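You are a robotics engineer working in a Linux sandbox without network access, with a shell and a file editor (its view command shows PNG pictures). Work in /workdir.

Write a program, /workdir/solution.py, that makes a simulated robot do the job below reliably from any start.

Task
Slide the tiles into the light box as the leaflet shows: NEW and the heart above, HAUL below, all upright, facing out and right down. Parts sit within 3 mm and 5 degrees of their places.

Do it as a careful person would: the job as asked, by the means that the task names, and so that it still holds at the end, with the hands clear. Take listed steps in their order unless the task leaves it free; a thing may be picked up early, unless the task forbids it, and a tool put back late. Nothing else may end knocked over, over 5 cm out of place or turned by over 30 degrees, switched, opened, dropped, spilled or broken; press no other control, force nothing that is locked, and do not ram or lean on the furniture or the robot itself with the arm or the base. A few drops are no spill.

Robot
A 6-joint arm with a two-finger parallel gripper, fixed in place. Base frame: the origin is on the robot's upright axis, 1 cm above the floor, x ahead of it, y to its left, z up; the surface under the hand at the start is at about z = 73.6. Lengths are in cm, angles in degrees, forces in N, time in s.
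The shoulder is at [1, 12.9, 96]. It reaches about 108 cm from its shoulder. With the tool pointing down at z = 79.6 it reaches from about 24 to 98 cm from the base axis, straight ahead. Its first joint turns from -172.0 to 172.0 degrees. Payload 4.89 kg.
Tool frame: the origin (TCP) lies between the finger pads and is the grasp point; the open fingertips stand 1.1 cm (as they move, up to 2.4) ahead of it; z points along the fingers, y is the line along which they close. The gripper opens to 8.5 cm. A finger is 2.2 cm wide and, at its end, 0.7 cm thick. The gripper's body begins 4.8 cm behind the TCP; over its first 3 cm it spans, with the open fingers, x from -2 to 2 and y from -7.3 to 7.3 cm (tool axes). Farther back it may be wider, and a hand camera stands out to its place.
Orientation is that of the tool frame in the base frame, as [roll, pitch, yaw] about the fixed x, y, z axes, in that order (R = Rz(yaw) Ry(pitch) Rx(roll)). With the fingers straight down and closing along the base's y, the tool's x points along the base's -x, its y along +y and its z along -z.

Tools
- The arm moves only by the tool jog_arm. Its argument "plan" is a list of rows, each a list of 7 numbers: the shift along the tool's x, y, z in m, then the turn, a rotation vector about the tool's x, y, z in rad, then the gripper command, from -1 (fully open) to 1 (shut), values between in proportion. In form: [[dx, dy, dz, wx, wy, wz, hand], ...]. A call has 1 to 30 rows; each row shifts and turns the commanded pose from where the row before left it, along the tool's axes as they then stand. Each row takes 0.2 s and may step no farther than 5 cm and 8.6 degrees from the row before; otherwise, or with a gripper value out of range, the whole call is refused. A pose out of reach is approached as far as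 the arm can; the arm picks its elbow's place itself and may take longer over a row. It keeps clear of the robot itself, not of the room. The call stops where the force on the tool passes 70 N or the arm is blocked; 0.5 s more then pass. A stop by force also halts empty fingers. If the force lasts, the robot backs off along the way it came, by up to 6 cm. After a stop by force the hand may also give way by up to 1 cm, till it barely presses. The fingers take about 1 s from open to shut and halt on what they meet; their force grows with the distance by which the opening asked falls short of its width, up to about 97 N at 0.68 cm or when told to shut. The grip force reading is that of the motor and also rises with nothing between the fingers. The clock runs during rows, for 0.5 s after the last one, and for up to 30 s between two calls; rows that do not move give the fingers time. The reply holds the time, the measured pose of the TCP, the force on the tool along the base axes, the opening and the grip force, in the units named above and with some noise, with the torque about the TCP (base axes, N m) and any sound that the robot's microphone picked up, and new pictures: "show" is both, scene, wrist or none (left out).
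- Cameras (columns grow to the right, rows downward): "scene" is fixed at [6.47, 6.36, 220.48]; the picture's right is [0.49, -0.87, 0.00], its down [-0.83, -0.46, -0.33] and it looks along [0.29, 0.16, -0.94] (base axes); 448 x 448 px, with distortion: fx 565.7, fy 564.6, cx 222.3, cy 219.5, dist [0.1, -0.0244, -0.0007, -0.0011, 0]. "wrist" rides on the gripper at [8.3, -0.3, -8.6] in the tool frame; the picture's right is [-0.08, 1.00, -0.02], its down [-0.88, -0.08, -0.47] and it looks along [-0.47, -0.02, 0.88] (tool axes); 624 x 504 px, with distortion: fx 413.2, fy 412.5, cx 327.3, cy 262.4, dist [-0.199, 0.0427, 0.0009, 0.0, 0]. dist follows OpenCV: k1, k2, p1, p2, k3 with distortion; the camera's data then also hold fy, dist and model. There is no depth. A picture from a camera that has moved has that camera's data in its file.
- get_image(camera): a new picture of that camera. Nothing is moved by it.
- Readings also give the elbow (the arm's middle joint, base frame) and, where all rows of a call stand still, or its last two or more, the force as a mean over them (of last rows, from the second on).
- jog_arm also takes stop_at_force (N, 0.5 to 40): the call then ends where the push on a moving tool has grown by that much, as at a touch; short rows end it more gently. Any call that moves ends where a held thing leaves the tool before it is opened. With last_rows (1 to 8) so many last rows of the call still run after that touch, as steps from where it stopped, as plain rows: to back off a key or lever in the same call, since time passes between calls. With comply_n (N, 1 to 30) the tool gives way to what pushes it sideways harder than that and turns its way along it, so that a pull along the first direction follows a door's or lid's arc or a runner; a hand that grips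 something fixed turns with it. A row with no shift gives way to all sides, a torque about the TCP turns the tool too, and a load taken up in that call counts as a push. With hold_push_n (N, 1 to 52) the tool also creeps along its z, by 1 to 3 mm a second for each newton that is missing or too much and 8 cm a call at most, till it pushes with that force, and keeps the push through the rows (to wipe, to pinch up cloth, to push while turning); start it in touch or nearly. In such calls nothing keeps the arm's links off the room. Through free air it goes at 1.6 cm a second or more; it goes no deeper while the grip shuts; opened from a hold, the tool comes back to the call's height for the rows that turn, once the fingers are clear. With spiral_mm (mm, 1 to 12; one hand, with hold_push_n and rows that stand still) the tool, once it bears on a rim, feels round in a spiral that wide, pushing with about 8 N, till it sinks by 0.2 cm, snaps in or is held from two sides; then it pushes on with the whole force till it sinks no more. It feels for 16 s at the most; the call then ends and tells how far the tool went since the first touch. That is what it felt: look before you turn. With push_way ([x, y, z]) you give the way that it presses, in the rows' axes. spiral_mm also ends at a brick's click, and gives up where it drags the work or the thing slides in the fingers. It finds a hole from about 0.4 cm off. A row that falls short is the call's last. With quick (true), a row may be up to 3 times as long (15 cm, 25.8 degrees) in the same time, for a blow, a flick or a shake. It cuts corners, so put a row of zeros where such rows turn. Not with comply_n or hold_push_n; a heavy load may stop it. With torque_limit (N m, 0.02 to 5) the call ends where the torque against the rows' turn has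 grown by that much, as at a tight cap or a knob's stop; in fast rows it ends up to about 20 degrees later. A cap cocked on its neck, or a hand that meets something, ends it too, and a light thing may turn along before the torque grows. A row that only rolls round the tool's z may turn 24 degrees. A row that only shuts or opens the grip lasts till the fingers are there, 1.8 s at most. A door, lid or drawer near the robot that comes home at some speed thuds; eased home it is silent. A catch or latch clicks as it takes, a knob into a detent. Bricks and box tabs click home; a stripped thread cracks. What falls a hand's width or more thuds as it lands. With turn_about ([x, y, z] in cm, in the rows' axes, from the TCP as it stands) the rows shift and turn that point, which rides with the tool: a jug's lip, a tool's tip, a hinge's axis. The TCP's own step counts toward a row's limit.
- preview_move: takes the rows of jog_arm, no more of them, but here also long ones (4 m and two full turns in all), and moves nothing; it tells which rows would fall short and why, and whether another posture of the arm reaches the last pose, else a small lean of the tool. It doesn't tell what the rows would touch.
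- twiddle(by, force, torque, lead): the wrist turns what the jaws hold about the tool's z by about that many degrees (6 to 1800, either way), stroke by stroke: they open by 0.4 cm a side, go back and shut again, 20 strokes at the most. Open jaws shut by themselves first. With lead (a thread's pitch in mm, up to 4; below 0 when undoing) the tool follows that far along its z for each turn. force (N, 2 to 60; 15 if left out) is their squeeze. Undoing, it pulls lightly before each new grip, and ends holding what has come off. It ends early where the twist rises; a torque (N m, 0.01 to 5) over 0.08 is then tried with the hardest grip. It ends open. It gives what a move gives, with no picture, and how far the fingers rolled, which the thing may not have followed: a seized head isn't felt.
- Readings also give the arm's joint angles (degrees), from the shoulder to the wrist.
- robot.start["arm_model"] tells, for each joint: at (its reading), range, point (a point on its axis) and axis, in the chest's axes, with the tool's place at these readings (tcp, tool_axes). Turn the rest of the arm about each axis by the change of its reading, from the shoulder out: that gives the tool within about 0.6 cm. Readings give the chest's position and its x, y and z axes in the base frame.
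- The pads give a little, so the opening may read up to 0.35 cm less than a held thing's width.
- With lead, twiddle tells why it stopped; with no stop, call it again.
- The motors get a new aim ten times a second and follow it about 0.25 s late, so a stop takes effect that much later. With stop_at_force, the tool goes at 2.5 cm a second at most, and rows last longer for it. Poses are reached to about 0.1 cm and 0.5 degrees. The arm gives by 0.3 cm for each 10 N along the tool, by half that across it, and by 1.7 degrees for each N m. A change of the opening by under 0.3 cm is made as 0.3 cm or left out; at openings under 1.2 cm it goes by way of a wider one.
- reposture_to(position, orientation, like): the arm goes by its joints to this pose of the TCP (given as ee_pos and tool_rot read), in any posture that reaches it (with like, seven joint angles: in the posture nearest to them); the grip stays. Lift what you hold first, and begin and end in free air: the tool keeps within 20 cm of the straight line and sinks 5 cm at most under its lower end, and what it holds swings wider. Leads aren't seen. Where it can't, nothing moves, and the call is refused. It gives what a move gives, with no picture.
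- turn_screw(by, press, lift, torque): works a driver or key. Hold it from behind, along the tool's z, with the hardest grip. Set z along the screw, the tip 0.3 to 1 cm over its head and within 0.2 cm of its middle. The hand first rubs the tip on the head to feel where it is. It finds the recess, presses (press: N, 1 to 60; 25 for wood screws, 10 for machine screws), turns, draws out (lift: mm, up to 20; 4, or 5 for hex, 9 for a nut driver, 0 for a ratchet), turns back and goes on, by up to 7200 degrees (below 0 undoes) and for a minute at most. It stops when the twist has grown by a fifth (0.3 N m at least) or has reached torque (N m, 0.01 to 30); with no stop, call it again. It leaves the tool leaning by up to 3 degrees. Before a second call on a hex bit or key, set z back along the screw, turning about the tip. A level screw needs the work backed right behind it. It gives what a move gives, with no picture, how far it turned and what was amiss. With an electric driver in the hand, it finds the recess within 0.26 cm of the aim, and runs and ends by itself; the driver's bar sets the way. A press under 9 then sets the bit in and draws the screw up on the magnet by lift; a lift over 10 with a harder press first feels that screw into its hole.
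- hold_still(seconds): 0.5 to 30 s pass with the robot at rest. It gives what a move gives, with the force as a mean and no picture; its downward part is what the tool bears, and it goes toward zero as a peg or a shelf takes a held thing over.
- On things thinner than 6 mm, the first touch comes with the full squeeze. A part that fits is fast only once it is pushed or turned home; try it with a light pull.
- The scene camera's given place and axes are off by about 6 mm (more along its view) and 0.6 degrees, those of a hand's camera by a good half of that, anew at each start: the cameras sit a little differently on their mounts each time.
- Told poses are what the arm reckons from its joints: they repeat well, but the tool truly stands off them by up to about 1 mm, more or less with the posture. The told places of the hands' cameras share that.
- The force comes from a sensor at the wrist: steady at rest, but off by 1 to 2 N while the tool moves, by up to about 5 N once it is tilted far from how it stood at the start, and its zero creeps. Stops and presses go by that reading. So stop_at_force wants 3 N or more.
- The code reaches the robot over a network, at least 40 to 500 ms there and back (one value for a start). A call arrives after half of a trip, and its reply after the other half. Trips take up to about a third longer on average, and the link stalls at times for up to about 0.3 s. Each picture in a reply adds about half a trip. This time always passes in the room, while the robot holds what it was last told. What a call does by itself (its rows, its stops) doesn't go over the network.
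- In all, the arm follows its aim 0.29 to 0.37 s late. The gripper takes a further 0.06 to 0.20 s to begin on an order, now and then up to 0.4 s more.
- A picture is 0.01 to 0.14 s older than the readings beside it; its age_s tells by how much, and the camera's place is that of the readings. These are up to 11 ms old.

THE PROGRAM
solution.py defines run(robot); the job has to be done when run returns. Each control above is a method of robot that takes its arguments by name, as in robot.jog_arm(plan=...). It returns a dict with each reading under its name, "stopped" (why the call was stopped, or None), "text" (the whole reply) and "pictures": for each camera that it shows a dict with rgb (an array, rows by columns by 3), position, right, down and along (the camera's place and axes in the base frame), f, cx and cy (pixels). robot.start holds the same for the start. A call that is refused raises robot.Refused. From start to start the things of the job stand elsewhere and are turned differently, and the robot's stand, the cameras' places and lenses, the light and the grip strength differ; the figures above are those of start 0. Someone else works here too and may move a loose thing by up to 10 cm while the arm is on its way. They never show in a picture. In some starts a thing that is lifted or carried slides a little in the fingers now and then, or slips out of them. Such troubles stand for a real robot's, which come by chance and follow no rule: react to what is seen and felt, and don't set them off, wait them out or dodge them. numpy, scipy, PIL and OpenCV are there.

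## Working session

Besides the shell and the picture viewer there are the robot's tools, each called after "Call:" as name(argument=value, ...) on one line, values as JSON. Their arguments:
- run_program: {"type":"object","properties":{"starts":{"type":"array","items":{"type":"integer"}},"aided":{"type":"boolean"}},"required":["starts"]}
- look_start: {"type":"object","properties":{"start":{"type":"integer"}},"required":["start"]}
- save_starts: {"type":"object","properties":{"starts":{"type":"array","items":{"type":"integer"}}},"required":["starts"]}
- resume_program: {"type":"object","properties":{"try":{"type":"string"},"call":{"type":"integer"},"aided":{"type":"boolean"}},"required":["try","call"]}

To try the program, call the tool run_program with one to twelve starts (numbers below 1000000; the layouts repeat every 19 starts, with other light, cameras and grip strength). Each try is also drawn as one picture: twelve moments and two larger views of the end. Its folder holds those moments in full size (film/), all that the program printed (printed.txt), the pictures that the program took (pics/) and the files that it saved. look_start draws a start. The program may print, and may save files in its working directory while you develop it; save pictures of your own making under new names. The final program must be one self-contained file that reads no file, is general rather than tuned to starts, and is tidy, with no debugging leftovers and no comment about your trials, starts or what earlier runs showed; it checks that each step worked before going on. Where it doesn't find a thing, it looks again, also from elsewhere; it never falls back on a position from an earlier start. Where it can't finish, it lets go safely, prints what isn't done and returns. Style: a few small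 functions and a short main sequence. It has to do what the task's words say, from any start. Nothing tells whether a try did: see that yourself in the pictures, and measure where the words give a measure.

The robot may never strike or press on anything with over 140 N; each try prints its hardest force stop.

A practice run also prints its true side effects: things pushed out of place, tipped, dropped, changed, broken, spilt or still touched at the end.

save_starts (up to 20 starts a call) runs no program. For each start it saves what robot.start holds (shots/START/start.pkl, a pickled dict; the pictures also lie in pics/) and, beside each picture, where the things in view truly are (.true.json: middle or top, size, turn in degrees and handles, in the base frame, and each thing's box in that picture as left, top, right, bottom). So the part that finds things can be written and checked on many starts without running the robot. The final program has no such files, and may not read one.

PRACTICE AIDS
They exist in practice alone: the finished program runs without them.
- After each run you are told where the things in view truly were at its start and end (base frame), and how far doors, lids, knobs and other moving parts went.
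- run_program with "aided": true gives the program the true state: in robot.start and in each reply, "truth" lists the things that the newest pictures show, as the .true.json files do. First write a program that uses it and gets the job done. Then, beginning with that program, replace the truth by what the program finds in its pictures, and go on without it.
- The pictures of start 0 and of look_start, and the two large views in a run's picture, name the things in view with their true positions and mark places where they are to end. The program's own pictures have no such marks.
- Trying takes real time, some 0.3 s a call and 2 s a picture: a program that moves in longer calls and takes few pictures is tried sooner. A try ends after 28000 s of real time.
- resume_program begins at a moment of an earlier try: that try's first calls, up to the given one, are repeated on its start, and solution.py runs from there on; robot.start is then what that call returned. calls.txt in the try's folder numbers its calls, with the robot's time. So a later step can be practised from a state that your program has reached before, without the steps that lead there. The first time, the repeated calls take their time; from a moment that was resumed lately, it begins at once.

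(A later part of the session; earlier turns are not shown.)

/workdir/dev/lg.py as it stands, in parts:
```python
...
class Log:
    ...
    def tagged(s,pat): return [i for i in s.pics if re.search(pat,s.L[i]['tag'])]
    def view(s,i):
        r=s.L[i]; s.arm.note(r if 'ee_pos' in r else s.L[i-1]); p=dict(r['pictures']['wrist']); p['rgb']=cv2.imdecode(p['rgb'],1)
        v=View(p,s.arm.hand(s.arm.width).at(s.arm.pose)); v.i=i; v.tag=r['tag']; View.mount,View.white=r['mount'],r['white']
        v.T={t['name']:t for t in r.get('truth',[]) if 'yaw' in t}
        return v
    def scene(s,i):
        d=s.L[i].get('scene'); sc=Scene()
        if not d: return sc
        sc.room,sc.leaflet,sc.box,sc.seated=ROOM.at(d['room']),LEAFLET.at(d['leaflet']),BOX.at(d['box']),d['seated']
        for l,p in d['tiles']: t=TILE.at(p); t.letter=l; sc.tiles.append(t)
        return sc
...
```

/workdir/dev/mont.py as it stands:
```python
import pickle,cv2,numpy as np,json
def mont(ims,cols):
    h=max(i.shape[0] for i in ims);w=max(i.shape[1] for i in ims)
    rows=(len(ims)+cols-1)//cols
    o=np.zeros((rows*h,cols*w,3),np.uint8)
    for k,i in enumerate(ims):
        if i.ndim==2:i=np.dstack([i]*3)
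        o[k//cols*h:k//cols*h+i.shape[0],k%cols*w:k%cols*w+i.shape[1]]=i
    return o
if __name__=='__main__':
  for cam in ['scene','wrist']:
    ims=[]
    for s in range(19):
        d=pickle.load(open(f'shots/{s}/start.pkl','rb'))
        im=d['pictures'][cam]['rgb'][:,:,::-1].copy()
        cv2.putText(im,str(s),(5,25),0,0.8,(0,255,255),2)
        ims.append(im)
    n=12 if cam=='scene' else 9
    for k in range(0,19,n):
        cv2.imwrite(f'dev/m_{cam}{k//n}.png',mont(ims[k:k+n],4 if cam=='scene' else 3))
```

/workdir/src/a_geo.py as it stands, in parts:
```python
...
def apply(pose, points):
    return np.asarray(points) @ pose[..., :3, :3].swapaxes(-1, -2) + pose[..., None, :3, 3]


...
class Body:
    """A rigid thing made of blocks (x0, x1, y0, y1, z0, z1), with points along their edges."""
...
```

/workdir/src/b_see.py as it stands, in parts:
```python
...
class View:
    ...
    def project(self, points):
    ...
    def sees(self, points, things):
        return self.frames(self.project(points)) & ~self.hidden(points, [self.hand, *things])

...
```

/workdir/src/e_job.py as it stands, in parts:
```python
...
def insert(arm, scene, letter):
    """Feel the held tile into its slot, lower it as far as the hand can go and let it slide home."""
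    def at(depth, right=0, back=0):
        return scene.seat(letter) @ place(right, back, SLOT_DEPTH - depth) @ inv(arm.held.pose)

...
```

```bash
cd /workdir && awk '$2>=208 && $2<=372' runs/011_start5/trace.txt | grep -v -E 'look_round/look|measure \(' | sed -e 's/array//g; s/  */ /g' | cut -c1-200
```

```text
 431.5 208 pick/travel 13 [84.0, 13.47, 89.85] [180.0, 0.0, 129.4] [-0.6, -0.3, -0.2] 2.11 
 432.6 209 pick/picture/go 2 [84.0, 13.47, 89.87] [180.0, 0.1, 129.4] [-0.4, -0.2, -0.2] 2.11 
 432.6 210 PIC pick/picture
 434.4 211 pick/go 3 [83.99, 13.48, 86.04] [180.0, 0.0, 129.4] [-0.4, -0.6, -0.1] 2.11 
 435.6 212 pick/trim/go 2 [83.96, 13.61, 85.84] [180.0, 0.1, 129.4] [-0.3, -0.4, -0.4] 2.11 
 439.0 213 pick/go 13 [84.03, 13.52, 82.39] [180.0, 0.0, 129.4] [-0.6, -0.2, -0.3] 2.11 
 440.1 214 pick/go 2 [84.02, 13.5, 82.7] [180.0, 0.1, 129.4] [-0.1, -0.6, -0.3] 2.11 
 442.1 215 pick/jaws/go 2 [84.02, 13.51, 82.69] [180.0, 0.1, 129.4] [-0.2, -0.6, -0.5] 0.3 
 443.8 216 pick/go 5 [84.02, 13.5, 85.68] [180.0, 0.1, 129.4] [-0.3, -0.7, -0.6] 0.0 stopped in row 5: the held thing left the tool; th 
 445.4 217 pick/go/let_go/jaws/go 2 [84.01, 13.5, 85.67] [180.0, 0.1, 129.4] [-0.3, -0.6, -0.2] 1.18 
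 447.2 218 pick/go/let_go/go 5 [83.97, 13.52, 93.71] [180.0, 0.1, 129.4] [-0.3, -0.3, -0.3] 1.18 
 447.2 219 SETBACK the tile is not in the fingers
 447.2 219 choose ('H', 'H') [0s]
 466.7 231 look_round O(-35.0,-4.5,3.7) A(-27.0,-4.5,3.7) T(46.4,-6.5,3.8) U(30.4,-6.5,3.8) L(-43.0,-13.1,3.8) H(37.7,-6.4,1.7) [9s]
 466.7 231 choose ('H', 'H') [0s]
 482.5 237 look_round O(-35.0,-4.5,3.7) A(-27.0,-4.5,3.7) T(46.3,-6.5,3.8) U(30.4,-6.5,3.8) L(-43.0,-13.1,3.8) H(37.7,-6.3,1.7) [2s]
 482.5 237 plan ('H', ([ 37.71, -6.34, 1.69, -90. , 0. , 0.35]), False, 5, ([0. , 0.94, 0.34]), ([ 0. , -1.91, -2.5 ])) [3s]
 487.8 237 pick/jaws/go 2 [79.33, 14.74, 92.41] [-171.6, 17.8, -151.8] [0.5, 1.0, -1.2] 6.85 
 489.6 238 pick/travel 5 [82.23, 11.49, 85.18] [179.8, 20.3, -131.3] [0.6, 0.7, -1.3] 6.85 
 490.8 239 pick/picture/go 2 [82.23, 11.49, 85.2] [179.9, 20.3, -131.3] [0.6, 0.8, -1.4] 6.85 
 490.8 240 PIC pick/picture
 492.5 241 pick/go 3 [83.11, 12.49, 81.6] [179.9, 20.3, -131.3] [0.9, 1.1, -1.0] 6.85 
 493.7 242 pick/trim/go 2 [83.17, 12.48, 81.58] [179.9, 19.5, -131.3] [0.4, 0.6, -0.8] 6.85 
 497.1 243 pick/go 13 [83.96, 13.34, 78.31] [179.9, 19.6, -131.3] [0.5, 0.6, -0.9] 6.85 
 498.3 244 pick/go 2 [83.88, 13.31, 78.6] [180.0, 19.6, -131.3] [0.4, 0.6, -1.1] 6.85 
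 500.8 245 pick/jaws/go 2 [83.88, 13.31, 78.61] [180.0, 19.6, -131.3] [0.5, 0.6, -1.2] 5.0 
 502.6 246 pick/go 5 [83.86, 13.32, 81.62] [180.0, 19.6, -131.3] [0.5, 0.9, -1.8] 5.0 
 508.6 247 put_down 23 [56.86, 9.73, 78.76] [-179.8, 19.1, -131.6] [0.6, 0.3, -1.4] 5.0 
 512.6 248 put_down/go 23 [56.9, 9.7, 76.58] [-179.8, 19.1, -131.7] [0.7, 1.2, -1.1] 5.0 stopped in row 17: the force on the tool changed b 
 514.2 249 put_down/let_go/jaws/go 2 [56.9, 9.7, 76.58] [-179.8, 19.1, -131.7] [0.7, 1.0, -1.1] 6.22 
 516.0 250 put_down/let_go/go 5 [55.57, 8.2, 84.19] [-179.8, 19.1, -131.6] [0.5, 0.7, -1.8] 6.22 
 516.0 251 choose ('H', 'H') [0s]
 523.8 257 look_round O(-35.0,-4.5,3.7) A(-27.0,-4.5,3.7) T(46.3,-6.5,3.8) U(30.4,-6.5,3.8) L(-43.0,-13.1,3.8) H(19.9,-26.9,-0.7) [1s]
 523.8 257 plan ('H', ([ 19.92, -26.94, -0.66, -90. , 0. , -0.58]), False, 5, ([ 0. , 0.71, -0.71]), ([ 0. , -1.83, 3.25])) [0s]
 525.9 257 pick/jaws/go 2 [52.43, 11.05, 90.3] [-171.7, 17.8, -151.9] [0.4, 1.1, -1.4] 6.81 
 529.2 258 pick/travel 12 [63.97, 17.58, 81.15] [179.5, -44.9, -131.7] [-1.9, -1.2, 0.9] 6.81 
 530.3 259 pick/picture/go 2 [63.97, 17.57, 81.15] [179.5, -44.8, -131.7] [-1.8, -1.2, 1.0] 6.81 
 530.3 260 PIC pick/picture
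 532.1 261 pick/go 3 [62.13, 15.55, 78.45] [179.5, -44.8, -131.7] [-1.4, -0.7, 0.9] 6.81 
 533.3 262 pick/trim/go 2 [62.22, 15.49, 78.44] [-179.9, -45.1, -132.1] [-1.9, -0.7, 1.1] 6.81 
 536.7 263 pick/go 13 [60.68, 13.84, 76.19] [180.0, -45.1, -132.1] [-1.5, -1.2, 1.6] 6.81 stopped in row 13: the force on the tool changed b 
 537.9 264 pick/go 2 [60.89, 13.98, 76.4] [-179.9, -45.1, -132.1] [-1.6, -0.8, 0.8] 6.81 
 539.6 265 pick/jaws/go 2 [60.9, 14.04, 76.51] [180.0, -45.1, -132.1] [-1.9, 0.1, 3.5] 5.0 
 541.4 266 pick/go 5 [60.83, 14.03, 79.42] [180.0, -45.1, -132.1] [-1.6, -0.6, 0.7] 5.0 
 547.7 267 put_down 26 [57.21, 9.81, 83.66] [-179.8, 45.0, -131.4] [1.6, 2.9, -2.8] 5.0 
 551.0 268 put_down/go 23 [57.22, 9.76, 82.0] [-179.8, 45.0, -131.4] [1.9, 2.6, -2.3] 5.0 stopped in row 13: the force on the tool changed b 
 552.6 269 put_down/let_go/jaws/go 2 [57.22, 9.76, 82.0] [-179.8, 45.0, -131.4] [1.6, 2.9, -2.8] 6.22 
 554.4 270 put_down/let_go/go 5 [54.36, 6.65, 88.21] [-179.8, 45.1, -131.4] [1.8, 2.9, -2.8] 6.22 
 554.4 271 choose ('H', 'H') [0s]
 570.4 283 look_round O(-35.0,-4.5,3.7) A(-27.0,-4.5,3.7) T(46.3,-6.5,3.8) U(30.4,-6.5,3.8) L(-43.0,-13.1,3.8) H(20.1,-23.2,-0.5) [6s]
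 570.4 283 choose ('H', 'H') [0s]
 590.1 295 look_round O(-35.0,-4.5,3.7) A(-27.0,-4.5,3.7) T(46.3,-6.5,3.8) U(30.4,-6.5,3.8) L(-43.0,-13.1,3.8) H(20.1,-23.2,-0.5) [5s]
 590.1 295 choose ('H', 'H') [0s]
 601.9 301 look_round O(-35.0,-4.5,3.7) A(-27.0,-4.5,3.7) T(46.3,-6.5,3.8) U(30.4,-6.5,3.8) L(-43.0,-13.1,3.8) H(20.1,-23.0,-0.6) [1s]
 601.9 301 plan ('H', ([ 20.1 , -23.04, -0.62, -90. , -0. , 0.33]), False, 5, ([ 0. , 0.71, -0.71]), ([ 0. , -1.83, 3.25])) [0s]
 604.0 301 pick/jaws/go 2 [55.1, 13.9, 90.23] [-171.5, 17.5, -151.7] [0.3, 0.9, -1.1] 6.81 
 607.2 302 pick/travel 12 [66.62, 20.54, 81.18] [-179.8, -45.1, -131.4] [-1.9, -0.7, 0.7] 6.81 
 608.4 303 pick/picture/go 2 [66.62, 20.54, 81.18] [-179.7, -45.1, -131.4] [-2.0, -0.8, 1.0] 6.81 
 608.4 304 PIC pick/picture
 610.2 305 pick/go 3 [64.8, 18.39, 78.46] [-179.7, -45.1, -132.0] [-2.0, -0.7, 0.9] 6.81 
 611.4 306 pick/trim/go 2 [64.88, 18.33, 78.46] [179.6, -45.1, -131.1] [-1.9, -0.6, 0.7] 6.81 
 614.9 307 pick/go 13 [63.33, 16.62, 76.22] [179.9, -45.0, -131.2] [-1.8, -0.7, 1.3] 6.81 stopped in row 13: the force on the tool changed b 
 616.1 308 pick/go 2 [63.5, 16.8, 76.38] [179.9, -45.0, -131.2] [-1.5, -0.8, 1.1] 6.81 
 617.9 309 pick/jaws/go 2 [63.52, 16.81, 76.52] [179.9, -45.0, -131.2] [-1.2, -1.2, 3.6] 5.0 
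 619.6 310 pick/go 5 [63.46, 16.82, 79.4] [179.9, -45.0, -131.2] [-2.4, -1.3, 0.4] 5.0 
 625.9 311 put_down 26 [57.16, 9.79, 83.69] [-179.7, 44.9, -131.5] [1.8, 2.8, -2.6] 5.0 
 630.2 312 put_down/go 23 [57.2, 9.79, 81.27] [-179.7, 44.9, -131.5] [1.7, 2.2, -2.2] 5.0 stopped in row 18: the force on the tool changed b 
 631.5 313 put_down/let_go/jaws/go 2 [57.2, 9.79, 81.27] [-179.7, 44.9, -131.5] [1.5, 2.1, -2.8] 6.22 
 633.3 314 put_down/let_go/go 5 [54.31, 6.67, 87.48] [-179.7, 44.9, -131.5] [1.6, 2.4, -3.2] 6.22 
 633.3 315 choose ('H', 'H') [0s]
 641.7 321 look_round O(-35.0,-4.5,3.7) A(-27.0,-4.5,3.7) T(46.3,-6.5,3.8) U(30.4,-6.5,3.8) L(-43.0,-13.1,3.8) H(20.1,-27.1,2.8) [1s]
 641.7 321 plan ('H', ([ 20.06, -27.08, 2.83, 0. , 0. , 0.08]), True, 0.3, ([ 0., 0., -1.]), ([0., 0., 4.])) [0s]
 644.1 321 pick/jaws/go 2 [52.47, 11.03, 93.5] [-171.5, 18.1, -151.7] [0.3, 0.7, -1.2] 2.07 
 647.4 322 pick/travel 12 [58.56, 11.35, 88.83] [-180.0, 0.1, 138.4] [-0.5, -0.7, 0.0] 2.07 
 648.6 323 pick/picture/go 2 [58.56, 11.36, 88.83] [-180.0, 0.1, 138.4] [-0.4, -0.6, -0.1] 2.07 
 648.6 324 PIC pick/picture
 650.3 325 pick/go 3 [58.6, 11.42, 84.92] [-180.0, 0.1, 138.5] [-0.7, -0.4, -0.1] 2.07 
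 651.5 326 pick/trim/go 2 [58.59, 11.43, 85.03] [-180.0, 0.1, 138.5] [-0.6, -0.7, -0.2] 2.07 
 654.9 327 pick/go 13 [58.58, 11.42, 81.51] [-180.0, 0.1, 138.5] [-0.4, -0.2, -0.3] 2.07 
 656.1 328 pick/go 2 [58.56, 11.39, 81.83] [-180.0, 0.1, 138.5] [-0.2, -0.6, -0.6] 2.07 
 658.0 329 pick/jaws/go 2 [58.56, 11.39, 81.83] [-180.0, 0.1, 138.5] [-0.4, -0.7, -0.6] 0.3 
 659.8 330 pick/go 5 [58.56, 11.41, 84.82] [180.0, 0.1, 138.4] [-0.3, -0.6, -0.4] 0.3 
 663.9 331 insert/travel 19 [39.78, 42.77, 103.04] [-179.9, 0.0, 142.6] [-0.6, -0.5, -0.5] 0.0 stopped in row 16: the held thing left the tool; t 
 665.3 332 insert/travel/let_go/jaws/go 2 [39.8, 42.77, 103.04] [-180.0, -0.1, 142.6] [-0.6, -0.6, -0.4] 1.18 
 667.1 333 insert/travel/let_go/go 5 [39.77, 42.76, 111.07] [-180.0, -0.1, 142.6] [-0.5, -0.4, -0.5] 1.18 
 667.1 334 SETBACK the tile is not in the fingers
 667.1 334 choose ('H', 'H') [0s]
 684.7 346 look_round O(-35.0,-4.5,3.7) A(-27.0,-4.7,3.6) T(46.3,-6.5,3.8) U(30.4,-6.5,3.8) L(-43.0,-13.1,3.8) H(-6.1,-19.4,0.7) [8s]
 684.7 346 choose ('H', 'H') [0s]
 699.2 352 look_round O(-35.0,-4.5,3.7) A(-27.0,-4.7,3.6) T(46.3,-6.5,3.8) U(30.4,-6.5,3.8) L(-43.0,-13.1,3.8) H(-6.2,-19.4,0.7) [1s]
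 699.2 352 plan ('H', ([ -6.16, -19.44, 0.67, -106.04, 0. , -167.79]), False, 5, ([-0. , 0.94, -0.34]), ([ 0. , -1.91, 2.5 ])) [2s]
 703.0 352 pick/jaws/go 2 [37.88, 34.09, 91.43] [-171.4, 17.8, -151.8] [0.0, 0.9, -1.1] 6.81 
 705.5 353 pick/travel 8 [40.57, 28.31, 82.46] [179.8, 36.1, -119.5] [1.0, 1.6, -2.2] 6.81 
 706.7 354 pick/picture/go 2 [40.56, 28.33, 82.49] [179.8, 36.0, -119.5] [1.1, 1.5, -2.2] 6.81 
 706.7 355 PIC pick/picture
 708.4 356 pick/go 3 [41.61, 30.35, 79.54] [-179.9, 34.7, -119.4] [0.9, 1.0, -2.3] 6.81 
 709.6 357 pick/trim/go 2 [41.72, 30.36, 79.56] [179.7, 35.1, -119.6] [0.7, 1.1, -2.6] 6.81 
 713.0 358 pick/go 13 [42.73, 32.13, 76.63] [179.7, 35.1, -119.6] [0.7, 1.1, -2.5] 6.81 
 714.2 359 pick/go 2 [42.66, 32.0, 76.92] [179.7, 35.1, -119.6] [1.0, 1.9, -2.0] 6.81 
 716.0 360 pick/jaws/go 2 [42.66, 32.0, 76.93] [179.7, 35.1, -119.6] [0.9, 1.9, -2.0] 5.0 
 717.8 361 pick/go 5 [42.68, 31.98, 79.88] [179.7, 35.1, -119.6] [1.0, 1.2, -2.8] 5.0 
 725.1 362 put_down 30 [52.53, 19.27, 103.0] [179.8, -28.7, 124.1] [-0.3, -1.2, -1.3] 5.0 
 730.4 363 put_down 23 [57.28, 9.96, 82.51] [-179.5, -70.0, 47.9] [2.0, 4.7, -5.2] 5.0 
 734.7 364 put_down/go 23 [57.3, 9.98, 80.28] [-179.6, -70.0, 48.0] [2.6, 4.7, -4.0] 5.0 stopped in row 18: the force on the tool changed b 
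 736.3 365 put_down/let_go/jaws/go 2 [57.29, 9.98, 80.27] [-179.6, -70.0, 47.6] [1.9, 4.6, -4.9] 6.29 
 738.1 366 put_down/let_go/go 5 [53.54, 5.8, 84.3] [-179.5, -70.0, 47.6] [2.0, 4.7, -5.5] 6.29 
 738.1 367 choose ('H', 'H') [0s]
```

```bash
cd /workdir && python3 dev/lg.py 011_start5 4 0.7 220-285,335-375 x; ls runs/011_start8; ls runs/011_start8/pics | tail -3
```

```text
calls.txt
film
film.png
pics
printed.txt
solution.py
trace.txt
994_wrist.png
997_wrist.json
997_wrist.png
```

View /workdir/dev/a.png

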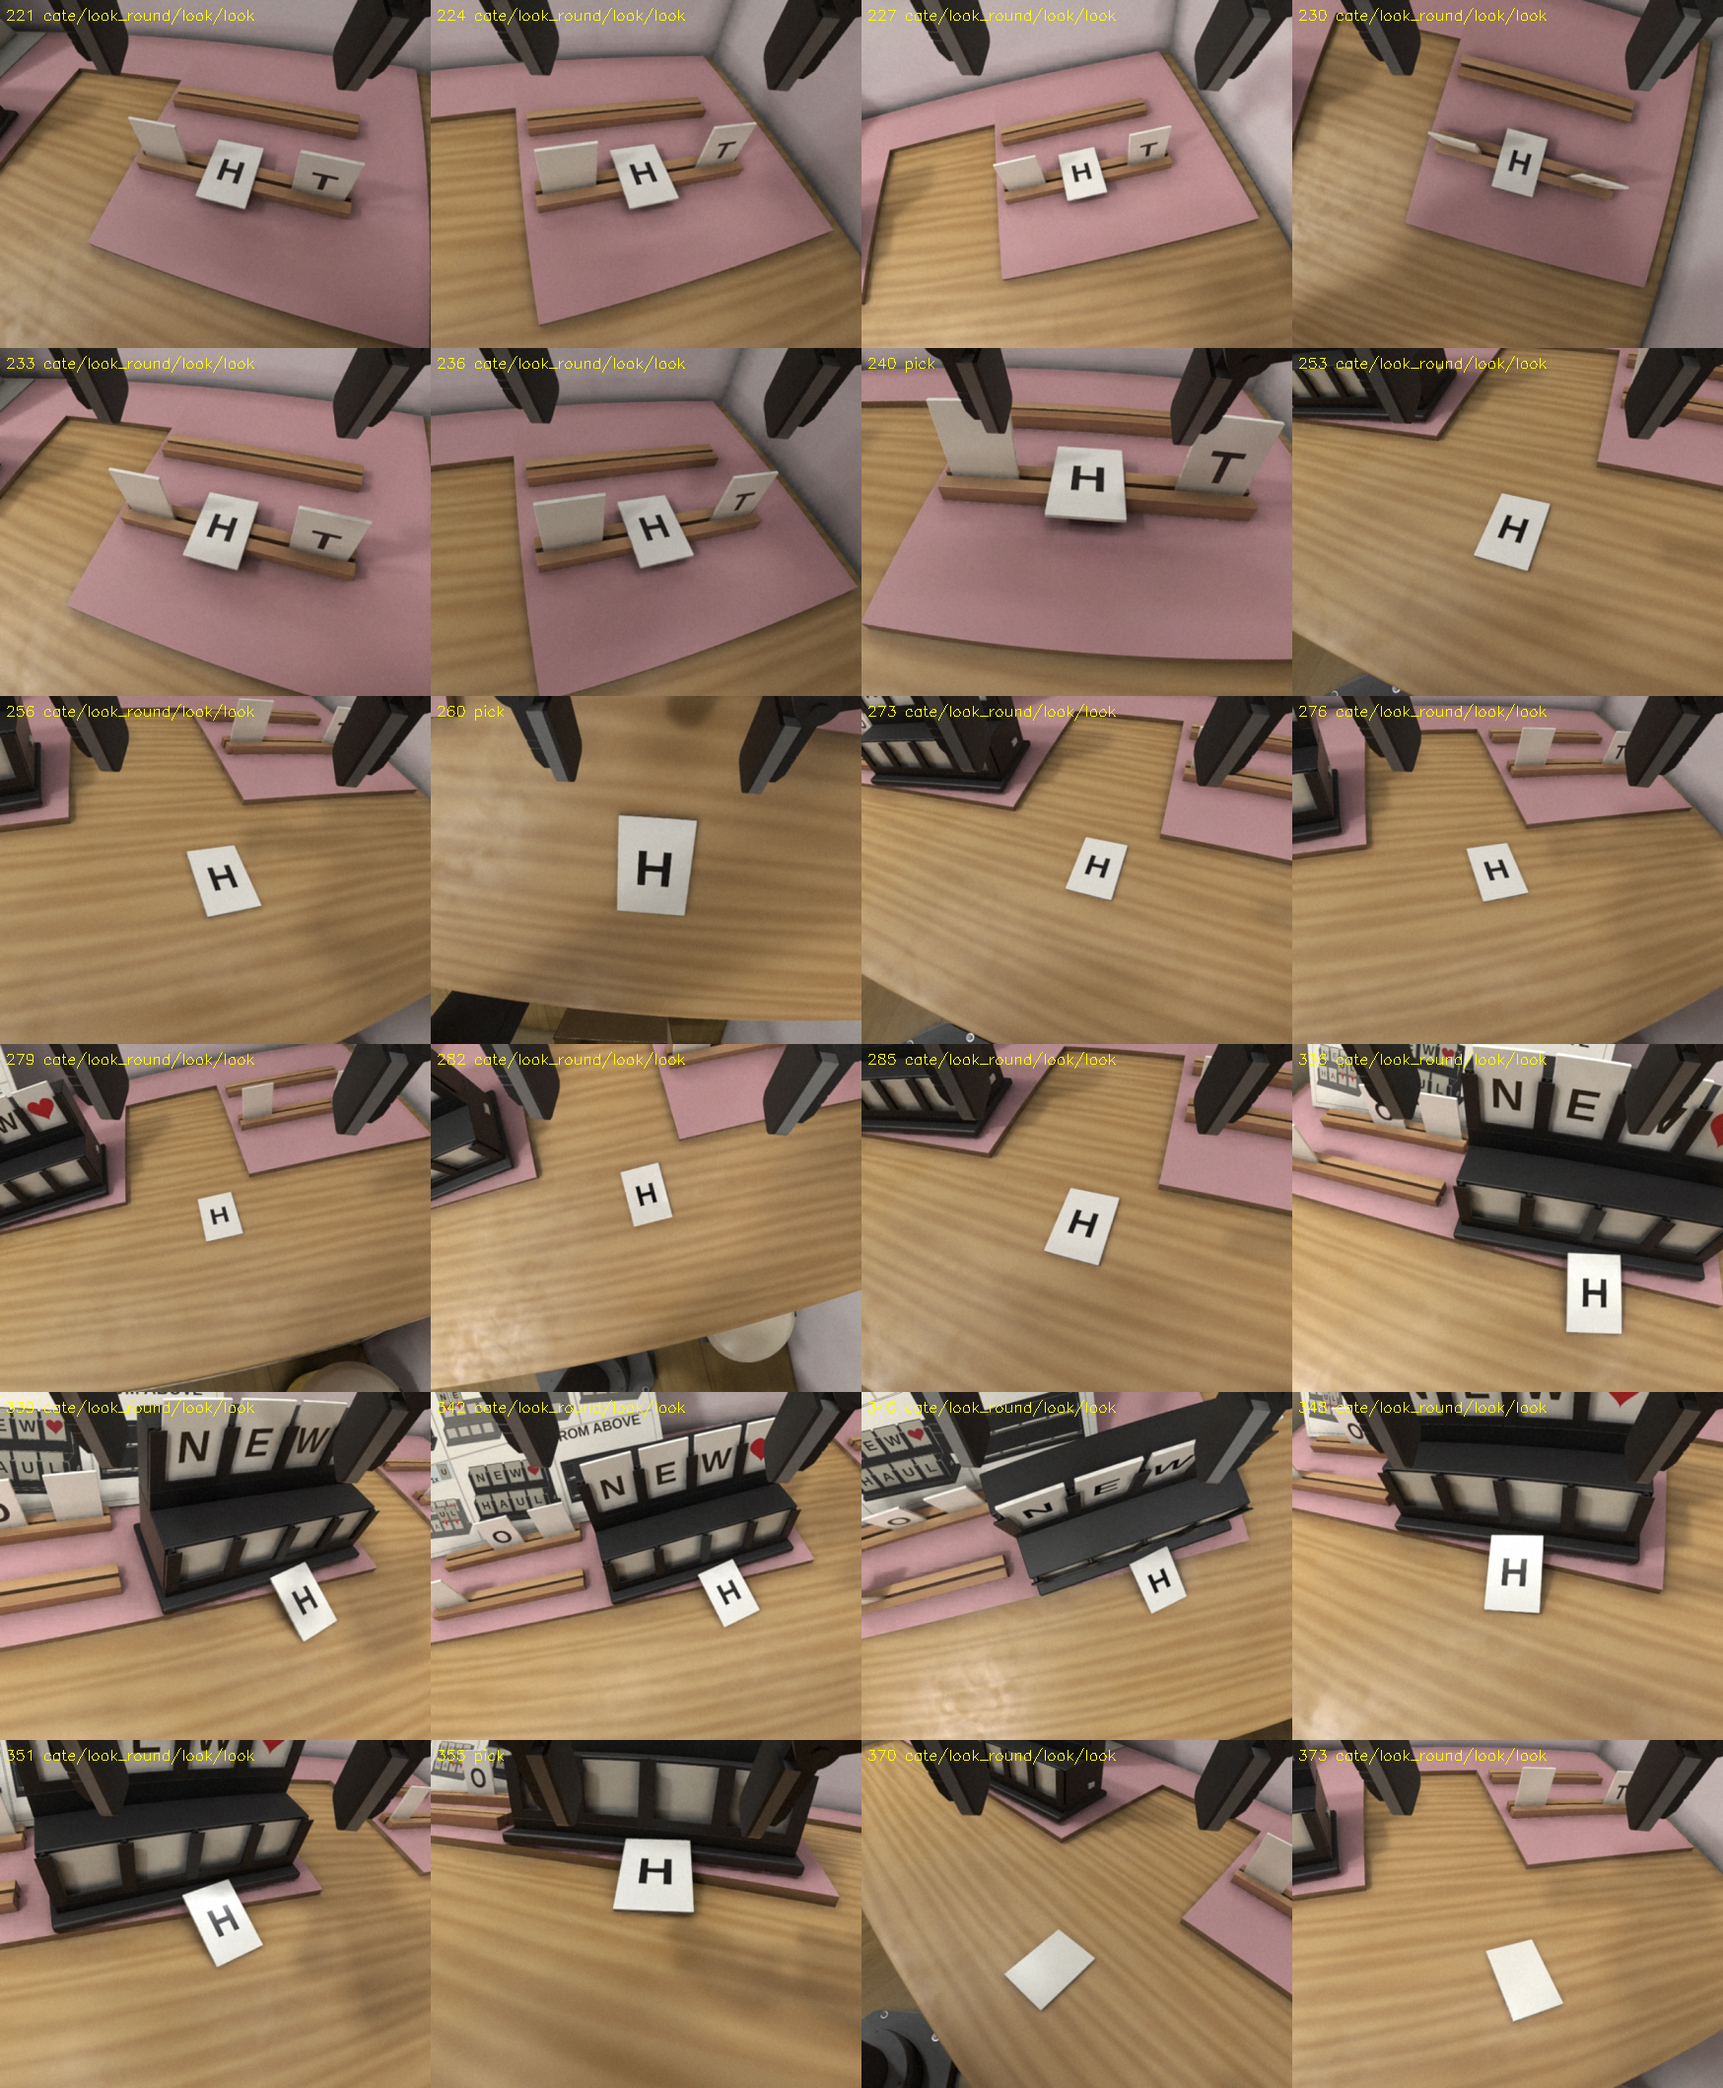

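```bash
cd /workdir && awk '$2>=1026 && $2<=1052' runs/011_start8/trace.txt | grep -v -E 'look_round/look' | sed -e 's/array//g; s/  */ /g' | cut -c1-200; python3 - <<'EOF'
import sys,cv2,glob,re; sys.path.insert(0,'dev')
from mont import mont
fs=sorted(glob.glob('runs/011_start8/pics/*_wrist.png'),key=lambda f:int(re.findall(r'(\d+)_wrist',f)[0]))
fs=[f for f in fs if 1028<=int(re.findall(r'(\d+)_wrist',f)[0])<=1051]
cv2.imwrite('dev/a.png',mont([cv2.imread(f)[::-1,::-1] for f in fs],3))
EOF
```

```text
2833.1 1026 measure (True, 'O', ([-35.06, -4.49, 3.72, 0. , 0. , 0.35]), [0.83, 0.83]) [0s]
2833.1 1026 measure (True, 'E', ([ -43.03, -4.48, 3.73, 0. , 0. , -179.81]), [0.63, 0.85]) [0s]
2833.1 1026 look_round W(-27.0,-4.5,3.7) O(-35.1,-4.5,3.7) A(29.8,-8.9,3.7) T(46.5,-6.5,3.7) heart(-34.5,-15.9,3.6) H(30.4,3.5,3.7) L(46.4,3.4,3.7) E(-43.0,-4.5,3.7) [2s]
2833.1 1026 plan ('E', ([ -43.03, -4.48, 3.73, 0. , 0. , -179.81]), True, 0.3, ([ 0., 0., -1.]), ([0., 0., 4.])) [0s]
2835.6 1026 pick/jaws/go 2 [7.61, 71.7, 93.7] [-171.3, 18.2, -152.1] [1.0, -0.5, -0.3] 2.16 
2840.0 1027 pick/travel 18 [13.89, 72.14, 89.79] [-180.0, -0.2, -41.3] [0.8, -0.3, -0.6] 2.16 
2841.1 1028 pick/picture/go 2 [13.89, 72.15, 89.8] [-180.0, -0.2, -41.4] [0.6, -0.5, -0.3] 2.16 
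2841.1 1029 PIC pick/picture
2841.1 1030 measure (True, 'E', ([ -43.04, -4.51, 3.76, 0. , 0. , -179.7 ]), [0.63, 0.85, 0.59]) [0s]
2842.7 1030 pick/go 3 [13.8, 72.12, 86.03] [-180.0, -0.2, -41.4] [0.7, -0.5, 0.2] 2.16 
2843.8 1031 pick/trim/go 2 [13.69, 72.06, 86.07] [-180.0, -0.2, -40.9] [1.0, -0.2, 0.0] 2.16 
2847.1 1032 pick/go 13 [13.67, 72.06, 82.58] [-180.0, -0.2, -40.9] [0.1, 0.1, -0.7] 2.16 
2848.2 1033 pick/go 2 [13.71, 72.03, 82.9] [-180.0, -0.2, -40.9] [1.3, 0.1, -0.2] 2.16 
2850.1 1034 pick/jaws/go 2 [13.71, 72.03, 82.9] [-180.0, -0.2, -40.9] [1.0, 0.2, -0.1] 0.27 
2851.8 1035 pick/go 5 [13.7, 72.04, 85.92] [-180.0, -0.2, -40.9] [0.3, -0.7, 0.0] 0.27 
2855.0 1036 insert/travel 30 [18.26, 66.35, 103.15] [-180.0, 0.2, -83.1] [0.6, -0.3, 0.0] 0.0 stopped in row 12: the held thing left the tool; t 
2856.5 1037 insert/travel/let_go/jaws/go 2 [18.26, 66.36, 103.16] [-180.0, 0.2, -83.1] [0.6, -0.1, 0.4] 1.2 
2858.2 1038 insert/travel/let_go/go 5 [18.28, 66.31, 111.13] [-180.0, 0.2, -83.1] [0.3, 0.0, -0.7] 1.2 
2858.2 1039 SETBACK the tile is not in the fingers
2858.2 1039 choose ('E', 'E') [0s]
2870.4 1045 measure (False, 'E', ([-35.84, -5.75, 3.6 , 0. , -0.2 , 138.22]), [0.04, 0.04]) [0s]
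2876.2 1051 measure (True, None, ([-45.89, -8.4 , 1.52, -4.62, 0. , 14.45]), [0.55, 0.47, 0.61, 0.71]) [0s]
2876.2 1051 measure (True, None, ([ -46.52, -8.59, 1.42, 4.87, 5.93, -165.22]), [0.49, 0.46, 0.68, 0.72]) [0s]
2876.2 1051 measure (True, None, ([-46.07, -8.46, 1.48, -4.75, -3.08, 14.55]), [0.51, 0.5, 0.66, 0.69]) [0s]
2876.2 1051 measure (True, None, ([ -46.54, -8.58, 1.43, 4.75, 4.32, -165.36]), [0.49, 0.4, 0.62, 0.72]) [0s]
2876.2 1051 measure (False, None, ([-20.39, -0.89, 3.75, -6.57, -2.34, 179.73]), [0.0, 0.02, 0.39, 0.37]) [0s]
2876.2 1051 measure (False, None, ([-20.65, -0.91, 3.52, 5.61, -11.16, -2.06]), [0.0, 0.0, 0.49, 0.21]) [0s]
2876.2 1051 measure (False, None, ([-48.17, -8.96, 1.2 , -4.56, -1.4 , 13.54]), [0.51, 0.37, 0.41, 0.81]) [0s]
2876.2 1051 measure (True, None, ([ -45.83, -8.39, 1.49, 4.68, 3.19, -165.46]), [0.51, 0.44, 0.62, 0.71]) [0s]
2876.2 1051 measure (True, None, ([-46.22, -8.39, 1.48, -3.08, -4.01, 14.88]), [0.51, 0.6, 0.61, 0.67]) [0s]
2876.2 1051 measure (True, None, ([ -46.12, -8.5 , 1.45, 5.23, 5.68, -165.22]), [0.51, 0.5, 0.72, 0.6]) [0s]
2876.2 1051 measure (False, None, ([-33.82, -1.2 , 2.82, 6.15, 0.21, -4.46]), [0.36, 0.1, 0.48, 0.42]) [0s]
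2876.2 1051 measure (False, None, ([ -35.79, -1.81, 2. , -3.82, 0.26, -163.84]), [0.08, 0.13, 0.14, 0.24]) [0s]
2876.2 1051 measure (False, None, ([-43.82, -0.16, 5.9 , 93.23, -7.33, 89.58]), [0.34, 0.6, 0.51, 0.65]) [0s]
2876.2 1051 measure (False, None, ([ -24.11, -0.95, 3.45, -4.44, -6.7 , -177.96]), [0.0, 0.18, 0.24, 0.14]) [0s]
2876.2 1051 measure (False, None, ([-23.74, -0.88, 3.78, 6.47, 2.18, 0.23]), [0.0, 0.02, 0.26, 0.22]) [0s]
2876.2 1051 look_round W(-27.0,-4.5,3.7) O(-35.1,-4.5,3.7) A(29.8,-8.9,3.7) T(46.5,-6.5,3.7) heart(-34.5,-15.9,3.6) H(30.4,3.5,3.7) L(46.4,3.4,3.7) [12s]
2876.2 1051 choose ('E', None) [0s]
```

View /workdir/dev/a.png

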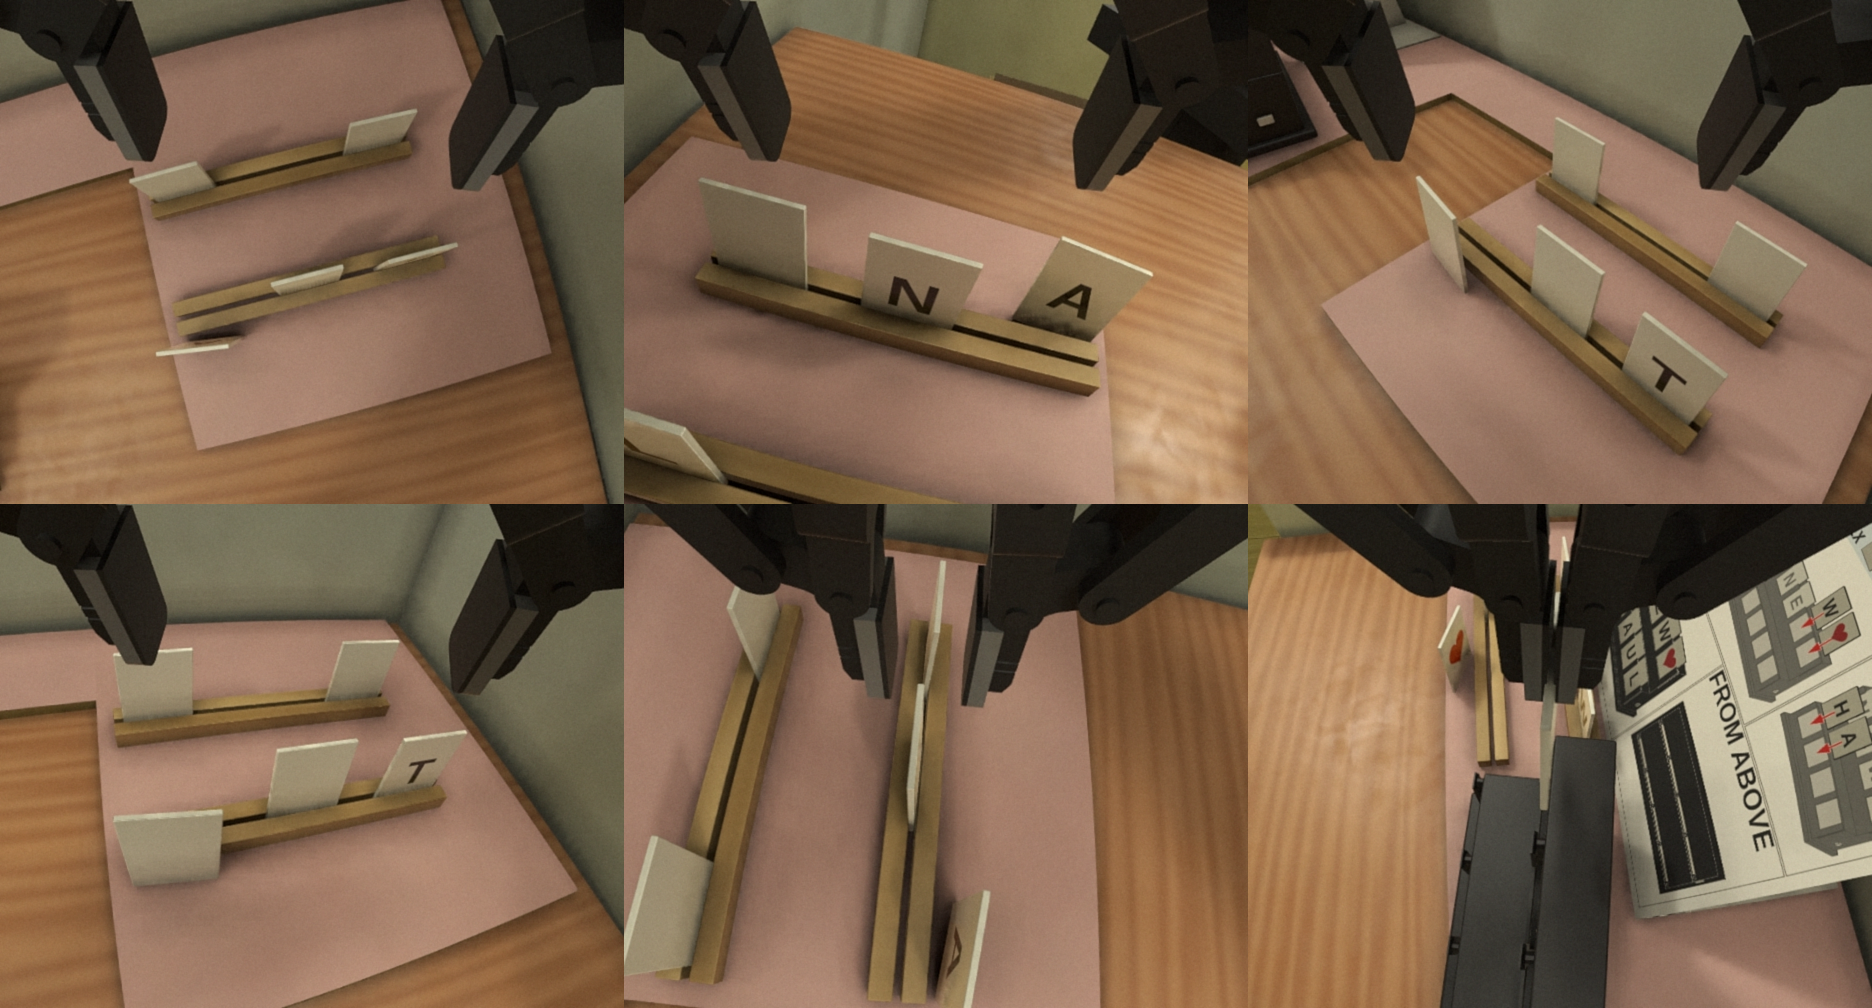

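```bash
cd /workdir/dev && cat > g3.py <<'EOF'
from lg import *
ims=[]
def racks(hl=11.5,hw=1.15,g=.3,h=1.4): return Body([(u-hl,u+hl,v+s*g,v+s*hw,0,h) for u,v in ((-35,-4.5),(-35,-13),(38.5,-6.5),(38.5,3.5)) for s in (-1,1)],.5)
for run,i in (('011_start5',224),('011_start5',240),('011_start1',188),('011_start15',None)):
    G=Log(run); i=i or G.tagged('look_round')[0]; v=G.view(i); S=G.scene(i); b=racks().at(S.room.pose); sc=1.5
    im=cv2.resize(v.lens['rgb'][...,::-1],None,fx=sc,fy=sc,interpolation=cv2.INTER_CUBIC); P=apply(b.pose,b.points)
    for u in v.project(P[v.sees(P,[b])]): cv2.circle(im,tuple(np.int32(((u+.5)*sc-.5)*16)),14,(0,255,0),-1,cv2.LINE_AA,4)
    ims.append(im[::-1,::-1])
cv2.imwrite('a.png',mont(ims,2))
EOF
python3 g3.py
```

```text
(no output)
```

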